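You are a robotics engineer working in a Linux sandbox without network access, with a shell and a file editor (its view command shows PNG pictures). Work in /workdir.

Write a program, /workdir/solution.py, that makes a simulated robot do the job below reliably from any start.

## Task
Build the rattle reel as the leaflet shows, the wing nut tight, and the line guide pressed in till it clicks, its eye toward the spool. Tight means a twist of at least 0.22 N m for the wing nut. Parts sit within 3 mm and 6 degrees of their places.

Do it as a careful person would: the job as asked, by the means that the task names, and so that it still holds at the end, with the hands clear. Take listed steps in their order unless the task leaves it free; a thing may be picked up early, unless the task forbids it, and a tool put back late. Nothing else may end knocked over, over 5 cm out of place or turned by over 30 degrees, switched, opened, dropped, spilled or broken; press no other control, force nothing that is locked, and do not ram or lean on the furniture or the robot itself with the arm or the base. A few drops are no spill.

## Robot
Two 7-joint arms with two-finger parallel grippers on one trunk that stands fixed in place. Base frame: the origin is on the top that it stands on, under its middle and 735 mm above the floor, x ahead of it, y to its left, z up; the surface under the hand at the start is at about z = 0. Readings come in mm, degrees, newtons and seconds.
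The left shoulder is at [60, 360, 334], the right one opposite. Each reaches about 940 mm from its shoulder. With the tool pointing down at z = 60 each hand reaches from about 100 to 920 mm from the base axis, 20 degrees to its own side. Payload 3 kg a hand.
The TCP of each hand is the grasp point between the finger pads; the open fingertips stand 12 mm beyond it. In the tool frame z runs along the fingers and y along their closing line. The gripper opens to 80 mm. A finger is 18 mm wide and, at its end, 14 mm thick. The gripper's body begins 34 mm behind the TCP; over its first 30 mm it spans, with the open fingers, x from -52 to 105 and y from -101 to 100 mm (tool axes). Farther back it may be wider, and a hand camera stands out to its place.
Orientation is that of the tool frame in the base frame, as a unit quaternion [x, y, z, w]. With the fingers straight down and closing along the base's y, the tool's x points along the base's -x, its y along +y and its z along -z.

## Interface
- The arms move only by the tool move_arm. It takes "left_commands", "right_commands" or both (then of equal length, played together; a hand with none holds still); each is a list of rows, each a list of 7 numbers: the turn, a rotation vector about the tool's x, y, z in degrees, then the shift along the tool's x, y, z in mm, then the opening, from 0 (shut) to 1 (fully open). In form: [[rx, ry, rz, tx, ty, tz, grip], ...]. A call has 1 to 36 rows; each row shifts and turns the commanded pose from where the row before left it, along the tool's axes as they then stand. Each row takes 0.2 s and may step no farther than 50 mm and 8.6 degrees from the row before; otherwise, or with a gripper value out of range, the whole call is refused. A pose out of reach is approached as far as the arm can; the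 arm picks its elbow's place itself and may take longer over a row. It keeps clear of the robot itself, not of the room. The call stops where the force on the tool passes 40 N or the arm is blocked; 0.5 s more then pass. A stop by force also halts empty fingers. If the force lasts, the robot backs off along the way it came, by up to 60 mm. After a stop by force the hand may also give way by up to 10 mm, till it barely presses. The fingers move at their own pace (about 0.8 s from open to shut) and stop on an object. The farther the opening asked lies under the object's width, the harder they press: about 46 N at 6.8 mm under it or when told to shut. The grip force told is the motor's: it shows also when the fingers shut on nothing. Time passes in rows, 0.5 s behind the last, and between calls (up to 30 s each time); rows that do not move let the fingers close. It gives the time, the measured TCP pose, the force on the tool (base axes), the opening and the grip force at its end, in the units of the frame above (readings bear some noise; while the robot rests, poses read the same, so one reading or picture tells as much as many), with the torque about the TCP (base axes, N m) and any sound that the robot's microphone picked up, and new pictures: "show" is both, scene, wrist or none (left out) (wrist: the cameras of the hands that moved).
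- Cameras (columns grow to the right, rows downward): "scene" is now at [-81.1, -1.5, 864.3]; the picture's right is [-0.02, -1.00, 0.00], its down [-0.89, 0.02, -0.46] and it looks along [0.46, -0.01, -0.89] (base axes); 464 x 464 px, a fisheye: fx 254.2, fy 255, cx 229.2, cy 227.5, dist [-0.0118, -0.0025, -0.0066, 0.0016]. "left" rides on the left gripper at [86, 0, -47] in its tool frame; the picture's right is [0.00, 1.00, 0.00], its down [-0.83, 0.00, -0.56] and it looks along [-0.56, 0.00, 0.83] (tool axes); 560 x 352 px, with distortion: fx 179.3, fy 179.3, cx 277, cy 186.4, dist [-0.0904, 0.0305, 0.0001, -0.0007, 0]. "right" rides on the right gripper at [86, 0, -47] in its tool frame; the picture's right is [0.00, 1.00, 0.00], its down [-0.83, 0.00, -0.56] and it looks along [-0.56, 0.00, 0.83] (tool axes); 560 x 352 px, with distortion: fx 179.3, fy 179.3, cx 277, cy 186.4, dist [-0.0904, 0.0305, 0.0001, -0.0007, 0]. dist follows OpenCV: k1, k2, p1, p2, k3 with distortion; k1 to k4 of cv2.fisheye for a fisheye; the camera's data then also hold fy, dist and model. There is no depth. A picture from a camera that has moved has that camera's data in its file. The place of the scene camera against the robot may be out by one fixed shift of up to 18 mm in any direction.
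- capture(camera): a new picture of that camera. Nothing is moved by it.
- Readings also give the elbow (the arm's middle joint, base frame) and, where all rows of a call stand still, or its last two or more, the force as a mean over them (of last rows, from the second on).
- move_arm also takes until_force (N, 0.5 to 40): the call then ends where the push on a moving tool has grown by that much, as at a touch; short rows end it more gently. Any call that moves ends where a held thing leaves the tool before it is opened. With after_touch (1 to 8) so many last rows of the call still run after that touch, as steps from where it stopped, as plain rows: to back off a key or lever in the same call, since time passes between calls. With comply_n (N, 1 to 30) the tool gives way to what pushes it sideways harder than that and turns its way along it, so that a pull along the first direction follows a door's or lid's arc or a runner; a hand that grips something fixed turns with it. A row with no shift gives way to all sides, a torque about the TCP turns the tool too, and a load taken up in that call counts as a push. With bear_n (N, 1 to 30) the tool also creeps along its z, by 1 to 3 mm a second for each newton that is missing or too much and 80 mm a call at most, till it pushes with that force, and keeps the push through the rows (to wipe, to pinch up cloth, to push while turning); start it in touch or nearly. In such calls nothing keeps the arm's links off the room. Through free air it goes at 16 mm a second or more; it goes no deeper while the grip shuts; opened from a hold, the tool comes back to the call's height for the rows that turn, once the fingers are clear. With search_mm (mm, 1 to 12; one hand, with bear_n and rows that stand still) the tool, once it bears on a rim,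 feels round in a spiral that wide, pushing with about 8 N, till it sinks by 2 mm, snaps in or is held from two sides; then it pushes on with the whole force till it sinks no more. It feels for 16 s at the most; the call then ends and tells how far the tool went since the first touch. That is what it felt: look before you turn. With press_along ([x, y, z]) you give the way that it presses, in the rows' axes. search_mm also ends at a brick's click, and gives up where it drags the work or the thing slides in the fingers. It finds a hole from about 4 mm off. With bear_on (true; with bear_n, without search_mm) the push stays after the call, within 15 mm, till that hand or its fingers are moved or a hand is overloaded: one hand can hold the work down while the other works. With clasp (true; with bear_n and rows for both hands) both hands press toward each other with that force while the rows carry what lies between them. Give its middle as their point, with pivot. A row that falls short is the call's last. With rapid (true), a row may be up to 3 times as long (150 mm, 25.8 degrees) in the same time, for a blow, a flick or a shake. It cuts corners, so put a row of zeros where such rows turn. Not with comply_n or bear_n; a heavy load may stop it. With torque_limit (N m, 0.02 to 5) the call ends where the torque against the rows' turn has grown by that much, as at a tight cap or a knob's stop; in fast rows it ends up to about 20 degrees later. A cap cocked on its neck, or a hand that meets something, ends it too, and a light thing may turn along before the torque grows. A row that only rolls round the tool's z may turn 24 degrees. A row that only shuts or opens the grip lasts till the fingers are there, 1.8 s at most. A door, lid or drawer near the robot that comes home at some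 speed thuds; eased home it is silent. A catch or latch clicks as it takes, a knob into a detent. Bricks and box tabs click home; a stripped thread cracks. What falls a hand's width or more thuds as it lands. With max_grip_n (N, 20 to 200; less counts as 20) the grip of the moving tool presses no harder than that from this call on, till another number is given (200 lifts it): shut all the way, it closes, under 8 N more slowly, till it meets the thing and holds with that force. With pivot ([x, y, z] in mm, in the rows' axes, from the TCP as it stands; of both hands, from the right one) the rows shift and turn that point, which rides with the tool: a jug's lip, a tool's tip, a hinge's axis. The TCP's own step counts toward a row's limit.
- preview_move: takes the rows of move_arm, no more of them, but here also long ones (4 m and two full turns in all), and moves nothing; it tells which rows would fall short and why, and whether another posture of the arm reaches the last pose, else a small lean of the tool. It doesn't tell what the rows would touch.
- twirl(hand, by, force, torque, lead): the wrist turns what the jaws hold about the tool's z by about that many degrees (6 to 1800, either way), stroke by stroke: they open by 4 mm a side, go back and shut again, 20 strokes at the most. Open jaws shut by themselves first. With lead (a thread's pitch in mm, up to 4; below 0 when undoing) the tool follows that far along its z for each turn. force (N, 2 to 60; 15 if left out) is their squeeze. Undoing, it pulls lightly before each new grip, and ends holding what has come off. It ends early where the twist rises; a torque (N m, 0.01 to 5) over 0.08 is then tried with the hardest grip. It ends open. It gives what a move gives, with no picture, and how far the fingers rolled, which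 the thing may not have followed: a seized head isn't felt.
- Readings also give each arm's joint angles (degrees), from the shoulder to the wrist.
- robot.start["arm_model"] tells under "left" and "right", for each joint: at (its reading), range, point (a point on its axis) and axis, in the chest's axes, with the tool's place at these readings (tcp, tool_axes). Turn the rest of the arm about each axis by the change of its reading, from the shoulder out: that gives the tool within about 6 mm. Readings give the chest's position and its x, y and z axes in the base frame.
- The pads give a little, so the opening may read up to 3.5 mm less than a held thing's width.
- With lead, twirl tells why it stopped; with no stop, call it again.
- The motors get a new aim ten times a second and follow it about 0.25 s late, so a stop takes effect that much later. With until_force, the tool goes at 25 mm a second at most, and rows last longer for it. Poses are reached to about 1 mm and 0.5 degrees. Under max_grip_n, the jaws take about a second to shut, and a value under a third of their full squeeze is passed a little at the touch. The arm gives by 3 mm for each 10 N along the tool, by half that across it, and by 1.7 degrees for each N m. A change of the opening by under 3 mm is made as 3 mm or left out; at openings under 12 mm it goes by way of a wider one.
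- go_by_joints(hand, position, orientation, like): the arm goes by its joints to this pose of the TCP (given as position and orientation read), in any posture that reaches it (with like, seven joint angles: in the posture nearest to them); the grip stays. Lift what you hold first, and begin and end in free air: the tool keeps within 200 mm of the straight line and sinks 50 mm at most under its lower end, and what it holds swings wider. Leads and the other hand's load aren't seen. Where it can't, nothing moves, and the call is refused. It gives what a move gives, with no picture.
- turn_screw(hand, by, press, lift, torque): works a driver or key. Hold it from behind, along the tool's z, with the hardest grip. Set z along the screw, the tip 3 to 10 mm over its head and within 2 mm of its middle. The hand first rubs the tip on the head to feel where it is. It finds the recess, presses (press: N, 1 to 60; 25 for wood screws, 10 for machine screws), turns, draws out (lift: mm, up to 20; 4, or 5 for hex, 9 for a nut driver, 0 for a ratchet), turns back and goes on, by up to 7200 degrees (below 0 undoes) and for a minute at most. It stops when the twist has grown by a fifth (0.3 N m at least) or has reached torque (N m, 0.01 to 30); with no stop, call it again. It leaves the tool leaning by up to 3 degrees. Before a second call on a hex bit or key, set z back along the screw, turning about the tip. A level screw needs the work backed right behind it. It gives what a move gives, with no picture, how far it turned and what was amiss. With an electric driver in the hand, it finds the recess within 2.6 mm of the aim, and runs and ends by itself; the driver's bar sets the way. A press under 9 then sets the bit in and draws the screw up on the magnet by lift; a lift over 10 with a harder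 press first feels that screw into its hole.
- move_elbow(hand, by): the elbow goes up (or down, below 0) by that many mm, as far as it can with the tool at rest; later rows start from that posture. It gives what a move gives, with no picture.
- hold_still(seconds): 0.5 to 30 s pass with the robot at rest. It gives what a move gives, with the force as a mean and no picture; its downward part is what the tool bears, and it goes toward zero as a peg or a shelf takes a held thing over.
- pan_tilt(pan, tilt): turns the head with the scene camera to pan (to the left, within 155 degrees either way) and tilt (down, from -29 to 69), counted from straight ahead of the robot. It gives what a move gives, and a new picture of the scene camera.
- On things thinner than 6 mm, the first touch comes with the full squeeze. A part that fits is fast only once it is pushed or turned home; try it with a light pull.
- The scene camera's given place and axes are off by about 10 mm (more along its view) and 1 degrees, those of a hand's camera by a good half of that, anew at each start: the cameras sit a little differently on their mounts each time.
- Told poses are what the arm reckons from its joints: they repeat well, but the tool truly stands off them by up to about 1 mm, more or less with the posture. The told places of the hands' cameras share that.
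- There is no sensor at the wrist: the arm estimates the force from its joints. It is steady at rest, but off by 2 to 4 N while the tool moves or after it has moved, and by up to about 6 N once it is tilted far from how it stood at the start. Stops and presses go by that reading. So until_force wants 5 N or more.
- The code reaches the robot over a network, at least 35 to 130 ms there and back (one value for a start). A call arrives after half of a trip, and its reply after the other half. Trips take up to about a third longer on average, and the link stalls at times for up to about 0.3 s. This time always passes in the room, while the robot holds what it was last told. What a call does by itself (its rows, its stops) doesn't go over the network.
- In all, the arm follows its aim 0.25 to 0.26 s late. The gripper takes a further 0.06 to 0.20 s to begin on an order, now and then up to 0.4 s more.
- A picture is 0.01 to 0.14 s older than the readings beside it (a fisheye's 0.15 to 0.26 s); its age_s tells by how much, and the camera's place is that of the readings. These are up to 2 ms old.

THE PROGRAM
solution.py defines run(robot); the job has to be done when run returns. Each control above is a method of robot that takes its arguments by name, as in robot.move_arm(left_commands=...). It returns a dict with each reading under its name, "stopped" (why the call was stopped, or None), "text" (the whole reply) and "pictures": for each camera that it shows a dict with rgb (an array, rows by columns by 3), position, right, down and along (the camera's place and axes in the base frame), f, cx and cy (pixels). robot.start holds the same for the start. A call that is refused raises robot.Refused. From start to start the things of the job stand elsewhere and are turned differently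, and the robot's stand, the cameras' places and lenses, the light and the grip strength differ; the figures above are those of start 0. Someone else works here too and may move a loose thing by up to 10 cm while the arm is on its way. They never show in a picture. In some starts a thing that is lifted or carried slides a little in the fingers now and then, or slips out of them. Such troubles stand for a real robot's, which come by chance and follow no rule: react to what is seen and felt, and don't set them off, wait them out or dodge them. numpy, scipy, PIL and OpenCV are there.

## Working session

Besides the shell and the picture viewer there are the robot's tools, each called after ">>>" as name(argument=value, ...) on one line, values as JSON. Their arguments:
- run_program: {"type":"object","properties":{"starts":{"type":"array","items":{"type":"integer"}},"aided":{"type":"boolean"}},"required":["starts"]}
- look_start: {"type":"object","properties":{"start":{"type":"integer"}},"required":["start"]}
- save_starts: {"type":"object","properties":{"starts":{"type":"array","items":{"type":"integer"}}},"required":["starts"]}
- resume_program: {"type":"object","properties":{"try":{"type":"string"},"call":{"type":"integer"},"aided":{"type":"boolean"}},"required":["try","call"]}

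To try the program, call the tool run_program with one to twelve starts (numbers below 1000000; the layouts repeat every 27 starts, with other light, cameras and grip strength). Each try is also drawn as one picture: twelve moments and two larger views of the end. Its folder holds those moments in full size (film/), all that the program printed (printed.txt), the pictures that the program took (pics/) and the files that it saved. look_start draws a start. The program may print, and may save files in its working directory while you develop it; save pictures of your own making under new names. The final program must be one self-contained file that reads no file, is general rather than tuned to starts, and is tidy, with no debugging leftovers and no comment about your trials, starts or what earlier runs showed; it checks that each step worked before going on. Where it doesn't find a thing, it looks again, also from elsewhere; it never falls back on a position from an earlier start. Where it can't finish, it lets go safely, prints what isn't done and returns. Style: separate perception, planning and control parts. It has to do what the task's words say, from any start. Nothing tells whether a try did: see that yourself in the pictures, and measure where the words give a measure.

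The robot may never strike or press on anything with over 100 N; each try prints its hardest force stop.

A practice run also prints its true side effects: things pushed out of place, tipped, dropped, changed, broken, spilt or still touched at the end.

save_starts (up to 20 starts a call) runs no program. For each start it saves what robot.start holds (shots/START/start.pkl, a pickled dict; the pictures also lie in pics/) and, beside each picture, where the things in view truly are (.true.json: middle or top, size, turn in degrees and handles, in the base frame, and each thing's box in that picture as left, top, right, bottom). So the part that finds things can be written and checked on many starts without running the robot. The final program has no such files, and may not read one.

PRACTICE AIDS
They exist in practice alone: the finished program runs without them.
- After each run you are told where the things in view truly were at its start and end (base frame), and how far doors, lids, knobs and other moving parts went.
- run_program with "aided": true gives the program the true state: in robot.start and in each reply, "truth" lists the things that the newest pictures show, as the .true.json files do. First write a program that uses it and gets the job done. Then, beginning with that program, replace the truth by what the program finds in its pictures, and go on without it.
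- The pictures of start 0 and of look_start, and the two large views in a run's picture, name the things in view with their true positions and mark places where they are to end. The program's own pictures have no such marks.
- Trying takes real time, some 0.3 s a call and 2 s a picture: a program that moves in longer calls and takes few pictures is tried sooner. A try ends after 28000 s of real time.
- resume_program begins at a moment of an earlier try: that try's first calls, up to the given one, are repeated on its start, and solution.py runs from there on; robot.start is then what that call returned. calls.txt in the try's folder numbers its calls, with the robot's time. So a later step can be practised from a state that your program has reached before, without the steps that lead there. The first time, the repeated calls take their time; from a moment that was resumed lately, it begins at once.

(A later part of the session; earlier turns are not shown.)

>>> run_program(starts=[5], aided=true)

```text
start 5: the program ran to its end; ended at 593 s after 410 calls; force stops 0; side effects: none; picture: runs/015_start5/film.png
truly, at the start (base frame, mm): spool spacer middle [320.0, -19.0, 18.0], turned 29.0 degrees; spool bushing middle [377.0, -111.0, 47.0], turned -45.0 degrees; red spool half middle [144.0, -69.0, 34.0], turned -45.0 degrees; cream spool half middle [238.0, 26.0, 24.0], turned -45.0 degrees; reel bell middle [336.0, -397.0, 9.0], turned 113.0 degrees; reel bell middle [554.0, -369.0, 9.0], turned -18.0 degrees; reel bell middle [467.0, -452.0, 9.0], turned 113.0 degrees; spool rung middle [451.0, -249.0, 42.0], turned -45.0 degrees; spool rung middle [487.0, -284.0, 42.0], turned -45.0 degrees; spool rung middle [522.0, -320.0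, 42.0], turned -45.0 degrees; spool rung middle [490.0, -210.0, 42.0], turned -45.0 degrees; spool rung middle [525.0, -245.0, 42.0], turned -45.0 degrees; spool rung middle [561.0, -281.0, 42.0], turned -45.0 degrees; drag washer middle [419.0, -153.0, 22.0], turned -45.0 degrees; wing nut middle [245.0, -256.0, 22.0], turned -33.0 degrees; line guide middle [430.0, -411.0, 49.0], turned -45.0 degrees
truly, at the end (base frame, mm): red spool half middle [304.0, -214.0, 65.0], turned -42.0 degrees; cream spool half middle [304.0, -215.0, 99.0], turned -41.0 degrees; spool rung middle [268.0, -226.0, 73.0], turned -31.0 degrees; spool rung middle [312.0, -177.0, 73.0], turned -11.0 degrees; spool rung middle [340.0, -203.0, 73.0], turned -102.0 degrees; spool rung middle [276.0, -189.0, 73.0], turned -58.0 degrees; spool rung middle [296.0, -252.0, 73.0], turned -88.0 degrees; spool rung middle [332.0, -240.0, 73.0], turned -178.0 degrees; drag washer middle [304.0, -214.0, 114.0], turned -46.0 degrees; line guide middle [430.0, -411.0, 49.0], turned -45.0 degrees; reel bracket middle [288.0, -199.0, 70.0], turned -45.0 degrees; reel parts board middle [320.0, -168.0, 18.0], turned -45.0 degrees; reel leaflet middle [520.0, 9.0, 133.0], turned -43.0 degrees
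. ] w 8.8/10
 held 0.91 d [ 0.2  0.1 -0.3] [-0.3  0.6 -0. ] off [ 0.7  0.4 -1.2] yaw 76.4
 seen 0.92 n96 [-0.  -0.   1.2] true (array([-0.3, -0.5,  0.5]), -28.0, 0)
9 rung call 279 t 442 short 47
 take l c0.1 lean 0 hd -15>-59 fall 0 agr 0.54 moved [ 0.8 -0.7  0. ] w 8.8/10
 held 0.87 d [ 0.1 -0.  -0.3] [-0.1  0.6  0. ] off [ 0.3 -0.  -1.2] yaw 76.5
 seen 0.90 n96 [-0.2 -0.1  1.6] true (array([ 0.2, -0.1,  0.5]), -88.0, 0)
10 rung call 296 t 468 short 47
 take l c0.7 lean 9 hd -45>-178 fall 0 agr 0.38 moved [ 0.6 -0.5  0. ] w 8.8/10
 held 0.81 d [ 0.1  0.  -0.6] [ 0.   0.8 -0. ] off [-0.1  0.1 -0.8] yaw 77.3
 seen 0.90 n96 [0.2 0.7 2.3] true (array([-0.7,  0.7,  0.4]), -178.0, 0)
11 rung call 313 t 495 short 47
Trying again: the rung lies a little off.
 take l c0.8 lean 10 hd -60>-118 fall 0 agr 0.35 moved [-0.1  0.3  0. ] w 8.8/10
 held 0.88 d [ 0.4 -0.1  0.3] [ 0.2  4.2 -0. ] off [ 0.3 -0.5 -1.3] yaw 78.4
 seen 0.90 n96 [0.2 0.1 1.6] true (array([-0.3, -0.7,  0.4]), -102.0, 0)
12 cream half call 334 t 524 short 47
 take l c0.1 lean 0 hd -142>-139 fall 0 agr 0.87 moved [ 0.4 -0.2 -0.1] w 25.2/26
 held 0.75 d [ 0.1 -0.1 -0. ] [ 0.2 -0.1 -0.2] off [ 0.4 -0.2 -0.7] yaw 78.4
  touch holding [-0.3 -0.7  4.5] F [0.2 0.8 0.9]
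 seen 0.81 n445 [ 0.9 -0.2  0.2] true (array([ 1.2, -0.8,  0.3]), -41.0, 0)
13 washer call 353 t 550 short 47
 take l c0.4 lean 0 hd -120>-120 fall 2 agr 0.76 moved [ 0.2 -0.3  0. ] w 23.9/26
 held 0.74 d [-0.3 -0.1 -0.4] [0.1 1.3 0. ] off [-0.1 -0.1 -1.3] 
 seen 0.84 n103 [-0.1 -0.1 -1.1] true (array([ 0. ,  0.4, -0.1]), -46.0, 0)
14 wing nut call 370 t 570 short 47
 no transfer
 no transfer
 no transfer
 no transfer
 no transfer
 no transfer
 no transfer
 no transfer
 no transfer
 no transfer
Traceback (most recent call last):
  File "solution.py", line 1909, in run
    B.build(step)
    ~~~~~~~^^^^^^
  File "solution.py", line 1798, in build
    raise Stuck(f"the {step.name} isn't in its place")
<run_path>.Stuck: the wing nut isn't in its place

time: 569.5
left_position: [304.2, -214.0, 151.1]
left_orientation: [0.867, 0.499, -0.009, 0.009]
left_wrist_force: [1.0, 1.2, -1.7]
left_mean force: [1.14, 1.19, -1.65]
left_wrist_torque: [0.13, 0.06, 0.12]
left_width: 33.0
left_grasp_force: 0.1
left_joint angles: [43.0, 28.1, 25.1, 111.5, -15.8, 42.6, -43.2]
left_elbow: [192.9, 187.9, 577.8]
right_position: [-11.9, -775.2, 401.6]
right_orientation: [0.763, 0.646, 0.0, 0.003]
right_wrist_force: [0.2, 0.0, 1.2]
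right_mean force: [0.16, -0.06, 1.
```

```bash
cd /workdir; ls; ls dev src runs; wc -l src/*.py solution.py; cat dev/build.sh
```

```text
__pycache__
dev
pics
runs
shots
solution.py
src
start0
dev:
_resume.py
ba.py
base0.py
build.sh
cal.pkl
e1.py
lv.py
m1.py
m2.py
m3.py
o1.txt
o2.txt
rec.py
resume.py
scene0.pkl
scene12.pkl
scene2.pkl
scene21.pkl
scene23.pkl
scene24.pkl
scene3.pkl
scene7.pkl
scene8.pkl
scene9.pkl
t.py
t1.py
t2.py
t3.py
t_board.py
t_cal.py
t_find.py
t_hand.py
t_hand2.py
t_j4.py
t_plan.py
t_top.py
tools.py
up.py
x_data.py
x_dbg.py
x_hand.py
x_probe.py

runs:
002_start1
004_start0
005_start0
006_start0
007_start7
008_start3
008_start8
009_start5
010_start0
010_start12
010_start2
010_start21
010_start23
010_start24
010_start3
010_start7
010_start8
010_start9
011_start8
012_start5
013_start5
014_start5
015_start5

src:
a_head.py
b_kit.py
c_vision.py
d_detect.py
e_plan.py
f_control.py
g_job.py
   268 src/a_head.py
   162 src/b_kit.py
   245 src/c_vision.py
   264 src/d_detect.py
   420 src/e_plan.py
   212 src/f_control.py
   253 src/g_job.py
  1913 solution.py
  3737 total
#!/bin/bash
# build.sh [extra files]: concatenates the sources into solution.py
cd /workdir; cat src/*.py "$@" > solution.py; python3 -m py_compile solution.py && wc -l solution.py
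```

```bash
cd /workdir; cat src/g_job.py
```

```text
# ======================================================================================
# The job
# ======================================================================================

class Step(NamedTuple):
    """A part's seat on what carries it, and the heights over the seat at which it has to find its way in."""

    name: str
    carrier: str
    at: tuple
    rims: tuple
    fall: float = 0.0
    fall_cost: float = 0.1


STEPS = [
    Step("spacer", "bracket", (*AXLE_AT, 19), (97,), 75, 0.01),
    Step("bushing", "bracket", (*AXLE_AT, 31), (85,)),
    Step("red half", "bracket", (*AXLE_AT, 31), (85, 69), 16, 0.03),
    *(Step("bell", "red half", (*at, DISC_TOP), (29, 11), 8) for at in BELL_PINS),
    *(Step("rung", "red half", (*at, 4), (8,)) for at in RUNG_HOLES),
    Step("cream half", "red half", (0, 0, 44), (41, 25, 12)),
    Step("washer", "bracket", (*AXLE_AT, 100), (16,), 6, 0.05),
    Step("wing nut", "bracket", (*AXLE_AT, 103), (13,)),
    Step("guide", "bracket", (*GUIDE_HOLE_AT, 10), (9,)),
]
SCATTERED = {"red half": 1, "cream half": 1, "bell": 3, "spacer": 1, "wing nut": 1}
TRIES = 10

# Places of the hands over the board for a look at everything: x, y, z, heading, lean.
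LOOKOUTS = {
    "right": [(200, -70, 190, -20, -25), (230, -10, 170, 90, -10), (200, -50, 190, 190, -20)],
    "left": [(-90, -20, 190, 180, -25), (-40, -50, 170, -90, -10), (20, -10, 190, 0, -25), (-60, -20, 190, 80, -15)],
}


class Builder:
    """Takes the leaflet's steps one by one."""

    def __init__(self, robot):
        self.robot = robot
        self.scene = Scene(find_board(View(robot.start["pictures"]["scene"], Mount())))
        self.rig = Rig(robot, self.scene)
        self.arms = self.rig.arms
        self.last_seen = {}

    def look_out(self, hand):
        arm, views = self.arms[hand], []
        for x, y, z, heading, lean in LOOKOUTS[hand]:
            if self.rig.travel(arm, self.scene.board.pose @ Pose([x, y, z], tool_down(heading, lean)), floor=150):
                views.append(arm.look())
        return views

    def survey(self):
        scene = self.scene
        for arm in self.arms.values():
            arm.move([arm.aim.shifted(max(350 - arm.aim.p[2], 0) * EZ)])
        views = {hand: self.look_out(hand) for hand in LOOKOUTS}
        for hand in HANDS:
            board, bracket = scene.board.at(scene.board.pose), scene.bracket.at(scene.bracket.pose)
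            calibrate(views[hand], board, bracket)
            if hand == HANDS[0]:
                scene.board.pose, scene.bracket.pose = (b.pose.shifted(-board.pose.p[2] * EZ) for b in (board, bracket))
            self.arms[hand].correct(scene.bracket.pose.p - bracket.pose.p)
            for view in views[hand]:
                view.drift = view.drift + self.arms[hand].offset
            learn_board_colour(views[hand], scene)
        views = views["left"] + views["right"]
        scene.leaflet.pose = scene.board.pose @ LEAFLET_BEHIND_BOARD
        locate_leaflet(views, scene)
        scene.loose = [Body(SHAPES[name], scene.board.pose @ Pose(at), name) for name in HOLDERS for at in HOLDERS[name]]
        for name, count in SCATTERED.items():
            scene.search(views, name, count)

    def looks_at(self, place, count, wanted=lambda arm, pose: True):
        """Views of the place from different sides, as they are taken."""
        headings = []
        for arm, pose in viewpoints(place, list(self.arms.values()), Relief(self.scene.solids())):
            heading = twist_of(pose.R)
            if len(headings) < count and all(abs(wrap(heading - other)) > 70 for other in headings) and wanted(arm, pose):
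                if self.rig.travel(arm, pose):
                    headings.append(heading)
                    yield self.rig.look(arm, place)

    def find(self, name):
        """Looks for a part round where it was last seen, and then all over the table."""
        views = []
        if name in self.last_seen:
            place = np.array([*self.last_seen[name][:2], 60.0])
            for view in self.looks_at(place, 3):
                views.append(view)
                if len(views) > 1 and self.scene.search(views, name, near=place, reach=180, least=0.45):
                    return
        views += [view for hand in LOOKOUTS for view in self.look_out(hand)]
        if not self.scene.search(views, name):
            raise Mishap(f"the {name} is nowhere to be seen")

    def goal_of(self, step):
        carrier = self.scene.fitted(step.carrier)
        seat = carrier.pose @ Pose(step.at)
        if step.name == "bell":
            pins = [carrier.pose @ Pose([*at, DISC_TOP]) for at in BELL_PINS]
            free = [pin for pin in pins if all(np.linalg.norm(pin.p - body.pose.p) > 8 for body in self.scene.built)]
            seat = min(free, key=lambda pin: np.linalg.norm(pin.p - self.arms["right"].chain.shoulder))
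        seats = [seat @ Pose(R=turn(EZ, yaw)) for yaw in range(0, 360, 15 if step.name == "wing nut" else PERIODS.get(step.name, 15))]
        return Goal(seats, [0.0] * len(seats), step.fall, step.fall_cost, step.name == "wing nut")

    def choose(self, step, goal, shortcut):
        parts = [part for part in self.scene.loose if part.name == step.name][:3]
        for detours in (0, 2):
            plans = [plan(part, goal, self.scene, list(self.arms.values()), detours, shortcut) for part in parts]
            choices = min(filter(None, plans), key=lambda choices: choices.best().cost, default=None)
            if choices and (detours or choices.best().cost < 0.6 * TOO_HARD):
                return choices
        raise Stuck(f"the {step.name} lies where no hand can take it")

    def fetch(self, choices, headroom):
        """Takes the part in a hand by the best transfer that the arm can follow; gives that, or None."""
        scene, rig, part = self.scene, self.rig, choices.part
        for _ in range(14):
            transfer = choices.best()
            if transfer is None:
                break
            arm, grip = self.arms[transfer.hand], transfer.grip
            pick, place = part.pose @ grip.pose, transfer.seat @ grip.pose
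            arm.opening = grip.width + ROOM_TO_TAKE
            if not rig.travel(arm, pick.shifted((max(part.highest + 32, 82) - pick.p[2]) * EZ), [pick]):
                choices.reject(transfer, placing=False)
            elif not rig.can_carry(arm, pick, place.shifted(headroom * EZ), place.shifted(transfer.fall * EZ)):
                choices.reject(transfer, placing=True)
            else:
                self.last_seen[part.name] = part.middle
                if not scene.confirm(rig.look(arm, part.middle), part):
                    raise Mishap(f"the {part.name} isn't where it was")
                if np.linalg.norm((part.pose @ grip.pose).p - pick.p) > 3.5:
                    raise Mishap(f"the {part.name} lies a little off")
                if not arm.take(part, grip):
                    raise Mishap(f"the fingers missed the {part.name}")
                scene.loose.remove(part)
                return transfer
        return None

    def check_hold(self, arm):
        if not arm.holds():
            name, arm.held = arm.held.name, None
            self.last_seen[name] = arm.pose.p
            arm.set_opening(arm.grip.width + ROOM_TO_LEAVE)
            raise Mishap(f"the {name} slipped out of the fingers")

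    def carry(self, arm, seat, headroom):
        self.check_hold(arm)
        arrived = self.rig.travel(arm, (seat @ arm.held.pose.inverse()).shifted(headroom * EZ))
        self.check_hold(arm)
        if not arrived:
            raise Mishap(f"the arm didn't get there with the {arm.held.name}")

    def put_aside(self, arm, transfer):
        scene, part = self.scene, arm.held
        self.carry(arm, transfer.seat, transfer.fall + 25)
        arm.lower(transfer.seat @ part.pose.inverse(), end=transfer.fall - 0.5)
        arm.let_go()
        arm.rise(50, 20.0)
        self.last_seen[part.name] = transfer.seat.p
        scene.search([self.rig.look(arm, transfer.seat.p)], part.name, near=transfer.seat.p, reach=70)

    def align(self, arm, step, seat):
        """Looks at the held part over its seat; gives the pose of the tool that has it there."""
        scene, carrier = self.scene, self.scene.fitted(step.carrier)
        view = self.rig.look(arm, carrier.pose(seat.p) + step.rims[0] * EZ)
        held, = arm.load()
        self.held_share = refit_held(view, held, arm.grip, scene.solids())
        arm.held.pose = arm.pose.inverse() @ held.pose
        if step.carrier == "red half":
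            scene.refit_spool(view, [held])
        return carrier.pose @ seat @ arm.held.pose.inverse()

    def fit_part(self, arm, step, transfer):
        scene, carrier = self.scene, self.scene.fitted(step.carrier)
        seat, headroom = carrier.pose.inverse() @ transfer.seat, step.rims[0] + 10
        for _ in range(3):
            self.carry(arm, carrier.pose @ seat, headroom)
            place = self.align(arm, step, seat)
            if step.name == "wing nut":
                done = self.screw(arm, place, step.rims[0])
            elif step.name == "guide":
                done = self.press(arm, place, step.rims[0])
            else:
                done = arm.insert(place, step.rims, transfer.fall)
            self.check_hold(arm)
            if done:
                break
            arm.rise(place.p[2] + headroom - arm.aim.p[2])
        else:
            raise Mishap(f"the {step.name} won't go in")
        part = arm.held.at(carrier.pose @ seat)
        arm.let_go()
        scene.built.append(part)
        arm.rise(max(place.p[2] + headroom, 150) - arm.aim.p[2], 20.0)
        self.verify(arm, part)

    def verify(self, arm, part):
        view = self.rig.look(arm, part.middle)
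        self.seen = part.at(part.pose)
        self.agreement = fit([view], [(self.seen, (0.5, 0.5, 2, 1, 1, 3 * (part.name in PERIODS)))], self.scene.solids(part))
        self.count = len(visible_edges(view, part, self.scene.solids(part))[0])

    def build(self, step):
        shortcut = True
        for _ in range(TRIES):
            try:
                if not any(part.name == step.name for part in self.scene.loose):
                    self.find(step.name)
                goal = self.goal_of(step)
                choices = self.choose(step, goal, shortcut)
                transfer = self.fetch(choices, step.rims[0] + 10 if choices.goal is goal else 40)
                shortcut = transfer is not None
                if transfer and choices.goal is goal:
                    return self.fit_part(self.arms[transfer.hand], step, transfer)
                if transfer:
                    self.put_aside(self.arms[transfer.hand], transfer)
            except Mishap as mishap:
                print(f"Trying again: {mishap}.")
                if any(arm.held for arm in self.arms.values()):
                    raise Stuck("held")
        raise Stuck(f"the {step.name} isn't in its place")

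    def screw(self, arm, place, rim):
        arm.lower(place, (rim,), rim - 6)
        for stroke in range(24):
            room = 100 - arm.joints[6] if arm.chain.roll_sense < 0 else arm.joints[6] + 190
            by = min(180, room)
            arm.send([[0, 0, by / 12, 0, 0, 0, 0]] * 12, bear_n=6, torque_limit=0.3)
            print("  stroke", stroke, round(by), arm.pose.p - place.p, arm.force, arm.torque[2].round(2), arm.joints[6], arm.width, arm.reply["stopped"])
            if arm.reply["stopped"]:
                break
            arm.aim = Pose([*place.p[:2], arm.pose.p[2]], tool_down(twist_of(arm.pose.R)))
            arm.move([arm.aim.shifted(EZ)])
            arm.set_opening(50)
            arm.move([arm.aim @ Pose(R=turn(EZ, -k)) for k in (90, 180)], swing=23)
            arm.set_opening(0)
        arm.aim = arm.pose
        return True

    def press(self, arm, place, rim):
        print("  short", arm.lower(place, (rim,)), arm.force)
        for force in (15, 25, 35):
            arm.move([place.shifted(-8 * EZ)], step=1.0, until_force=force)
            print("  press", force, arm.pose.p - place.p, arm.force, arm.reply["text"][:150], {k: v for k, v in arm.reply.items() if "sound" in k})
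            if arm.pose.p[2] < place.p[2] + 1:
                break
        return True
```

```bash
cd /workdir; cat src/f_control.py
```

```text
# ======================================================================================
# Control
# ======================================================================================

class Stuck(Exception):
    """A step that the robot can't do."""


class Mishap(Exception):
    """Something that went wrong, which a new try may put right."""


class Arm:
    """One arm: its readings, the pose that it was last told, and its camera."""

    def __init__(self, robot, hand):
        self.robot, self.hand = robot, hand
        self.mount, self.chain = Mount(), Chain(robot.start, hand)
        self.held, self.grip, self.parked = None, None, False
        self.offset = np.zeros(3)
        self.read(robot.start)
        self.aim = self.pose
        self.opening = FULL_OPENING if self.width > 75 else self.width

    def read(self, reply):
        def reading(name):
            return np.array(reply[f"{self.hand}_{name}"], float)

        self.reply = reply
        self.pose = Pose(reading("position") + self.offset, Rotation.from_quat(reading("orientation")).as_matrix())
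        self.width = float(reading("width"))
        self.force, self.torque = reading("wrist_force"), reading("wrist_torque")
        self.joints = reading("joint angles")

    def rows_through(self, poses, step=48.0, swing=8.4):
        """Rows that lead from the aim through the poses, each with the aim that it leaves."""
        rows, start = [], self.aim
        for goal in poses:
            spin = Rotation.from_matrix(start.R.T @ goal.R).as_rotvec(degrees=True)
            count = int(max(np.linalg.norm(goal.p - start.p) / step, np.linalg.norm(spin) / swing)) + 1
            shift, R = (goal.p - start.p) / count, Rotation.from_rotvec(spin / count, degrees=True).as_matrix()
            for _ in range(count):
                row = [*(spin / count), *(shift @ start.R), self.opening / FULL_OPENING]
                start = Pose(start.p + shift, start.R @ R)
                rows.append(([float(x) for x in row], start))
        return rows

    def send(self, rows, **options):
        self.read(self.robot.move_arm(**{f"{self.hand}_commands": rows}, **options))
        return not self.reply["stopped"] and "out of reach" not in self.reply["text"]

    def move(self, poses, step=48.0, swing=8.4, **options):
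        """Goes through the poses; tells whether the arm got to the end."""
        rows = self.rows_through(poses, step, swing)
        for first in range(0, len(rows), 36):
            chunk = rows[first:first + 36]
            before, self.aim = self.aim, chunk[-1][1]
            if not self.send([row for row, _ in chunk], **options):
                self.resume_from_stop(before)
                return False
            self.follow_reading()
        return True

    def resume_from_stop(self, before):
        if "row's line" in (self.reply["stopped"] or "") and np.allclose(before.R, self.aim.R, atol=1e-3):
            way = unit(self.aim.p - before.p)
            self.aim = self.aim.shifted(way * (way @ (self.pose.p - self.aim.p)))
            if np.linalg.norm(self.aim.p - self.pose.p) < 2.0:
                return
        self.aim = self.pose

    def follow_reading(self):
        """Draws the reckoned aim toward the reading: in free air the arm keeps that close to it."""
        spin = Rotation.from_matrix(self.pose.R @ self.aim.R.T).as_rotvec()
        gap = self.pose.p - self.aim.p
        if np.linalg.norm(self.force) < 6.0:
            self.aim = Pose(self.pose.p - np.clip(0.7 * gap, -0.45, 0.45),
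                            Rotation.from_rotvec(0.25 * spin).as_matrix() @ self.aim.R)

    def can_follow(self, poses):
        stride = len(poses) // 16 + 1
        poses = poses[:2] + poses[2:-3:stride] + poses[2:][-3:]
        rows = [row for row, _ in self.rows_through(poses, step=600.0, swing=90.0)]
        try:
            return "fall short" not in self.robot.preview_move(**{f"{self.hand}_commands": rows})["text"]
        except self.robot.Refused:
            return False

    def still_row(self):
        return [0.0] * 6 + [self.opening / FULL_OPENING]

    def set_opening(self, opening, **options):
        self.opening = float(np.clip(opening, 0, FULL_OPENING))
        self.send([self.still_row()] * 2, **options)

    def rise(self, by, step=5.0):
        return self.move([self.aim.shifted(by * EZ)], step=step)

    def lower(self, goal, rims=(), end=0.0):
        """Feels its way down to end mm over the goal, slowest near the rims; gives how far it fell short."""
        heights = [max(self.aim.p[2] - goal.p[2], end + 0.1)]
        while heights[-1] > end:
            near = min(abs(heights[-1] - 1 - rim) for rim in (*rims, 0)) < 4
            heights.append(max(heights[-1] - (1.5 if near else 4.5), end))
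        self.move([goal.shifted(height * EZ) for height in heights[1:]], until_force=8)
        return self.pose.p[2] - goal.p[2] - end

    def take(self, part, grip):
        """Comes down on the part from right above it, pinches it and lifts it; tells whether it has it."""
        pick = part.pose @ grip.pose
        self.move([pick.shifted((part.highest + 18 - pick.p[2]) * EZ)])
        if self.lower(pick) < 2.5:
            pose = self.pose.inverse() @ part.pose
            self.set_opening(0)
            if -4.5 < self.width - grip.width < 3.5 and self.width > 1.0:
                self.held = part.at(pose.shifted(-pose(grip.pinch)[1] * EY))
                self.grip = grip._replace(width=self.width)
                self.rise(26)
                return True
            self.set_opening(max(grip.width, self.width) + ROOM_TO_TAKE)
        self.rise(part.highest + 30 - self.aim.p[2], 10.0)
        return False

    def holds(self):
        return self.width > max(self.grip.width - 5.0, 1.0)

    def let_go(self):
        self.set_opening(max(self.width, self.grip.width) + 1 + ROOM_TO_LEAVE)
        self.held = None
        self.rise(12, 4.0)

    def insert(self, place, rims, end):
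        """Lowers the held part over its rims, pecking round the place where it meets one."""
        self.move([place.shifted((rims[0] + 4) * EZ)], step=4.0)
        pecks = [r * toward(a + first) for r, first in ((0.9, 0), (1.7, 30)) for a in (0, 180, 60, 240, 120, 300)]
        for shift in [np.zeros(3), *pecks]:
            if shift.any():
                self.move([Pose([*self.aim.p[:2], self.pose.p[2] + 3], place.R),
                           Pose([*(place.p + shift)[:2], self.pose.p[2] + 3], place.R)])
            if self.lower(place.shifted(shift), rims, end) < 2.0 or not self.holds():
                return self.holds()
        return False

    def look(self):
        self.send([self.still_row()], show="wrist")
        view = View(self.reply["pictures"][self.hand], self.mount, self.pose.shifted(-self.offset), self.width)
        view.drift = self.offset.copy()
        return view

    def correct(self, offset):
        """Takes note of how far the tool truly stands off its told place."""
        self.pose, self.aim = self.pose.shifted(offset - self.offset), self.aim.shifted(offset - self.offset)
        self.offset = offset.copy()

    def load(self):
        return [] if self.held is None else [self.held.at(self.pose @ self.held.pose)]

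    def cloud(self):
        """Points on the hand and on what it holds, in the tool's frame."""
        held = [] if self.held is None else [self.held.pose(self.held.shape.skin(4.0))]
        opening = round(max(self.width, self.opening))
        return np.vstack([palm_points(), finger_points(opening, opening), *held])


class Rig:
    """Both arms, moved round the things of the scene; one is parked while the other works."""

    PARKS = {"left": (-15.0, 380.0, 430.0), "right": (-100.0, 420.0, 400.0)}
    CRUISE = 85.0

    def __init__(self, robot, scene):
        self.scene = scene
        self.arms = {hand: Arm(robot, hand) for hand in HANDS}

    def travel(self, arm, goal, then=(), floor=CRUISE):
        """Takes the hand to the goal by a clear way, if it can then go on; tells whether it got there."""
        for other in self.arms.values():
            if other is not arm and not other.parked:
                self.park(other)
        return self.drive(arm, goal, then, floor)

    def ways(self, arm, start, joints, goal, cloud, floor=CRUISE):
        hubs = [self.scene.board.pose([x, 0, 0]) for x in (0, 200)] + [arm.chain.shoulder + 430 * EX]
        return routes(arm.chain, joints, start, goal, cloud, Relief(self.scene.solids()), floor, hubs)

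    def drive(self, arm, goal, then, floor):
        for way in self.ways(arm, arm.aim, arm.joints, goal, arm.cloud(), floor):
            if arm.can_follow(way + list(then)):
                arm.parked = False
                return arm.move(way)
        return False

    def can_carry(self, arm, pick, above, place):
        """Whether the arm, which stands over the pick, can go on from there to the place."""
        ways = self.ways(arm, pick, arm.joints, above, arm.cloud(), self.CRUISE + 50)
        return any(arm.can_follow([pick, *way, place]) for way in ways)

    def look(self, arm, focus):
        """A picture from the hand, whose place is put right by the board and the bracket in it."""
        view = arm.look()
        self.scene.register(view, focus, arm.load())
        arm.correct(view.drift)
        return view

    def park(self, arm):
        bearing, radius, z = self.PARKS[arm.hand]
        place = arm.chain.shoulder + radius * toward(bearing)
        arm.parked = self.drive(arm, Pose([*place[:2], z], tool_down(bearing)), (), 150.0)
        if not arm.parked:
            raise Stuck(f"the {arm.hand} arm can't get out of the way")
```

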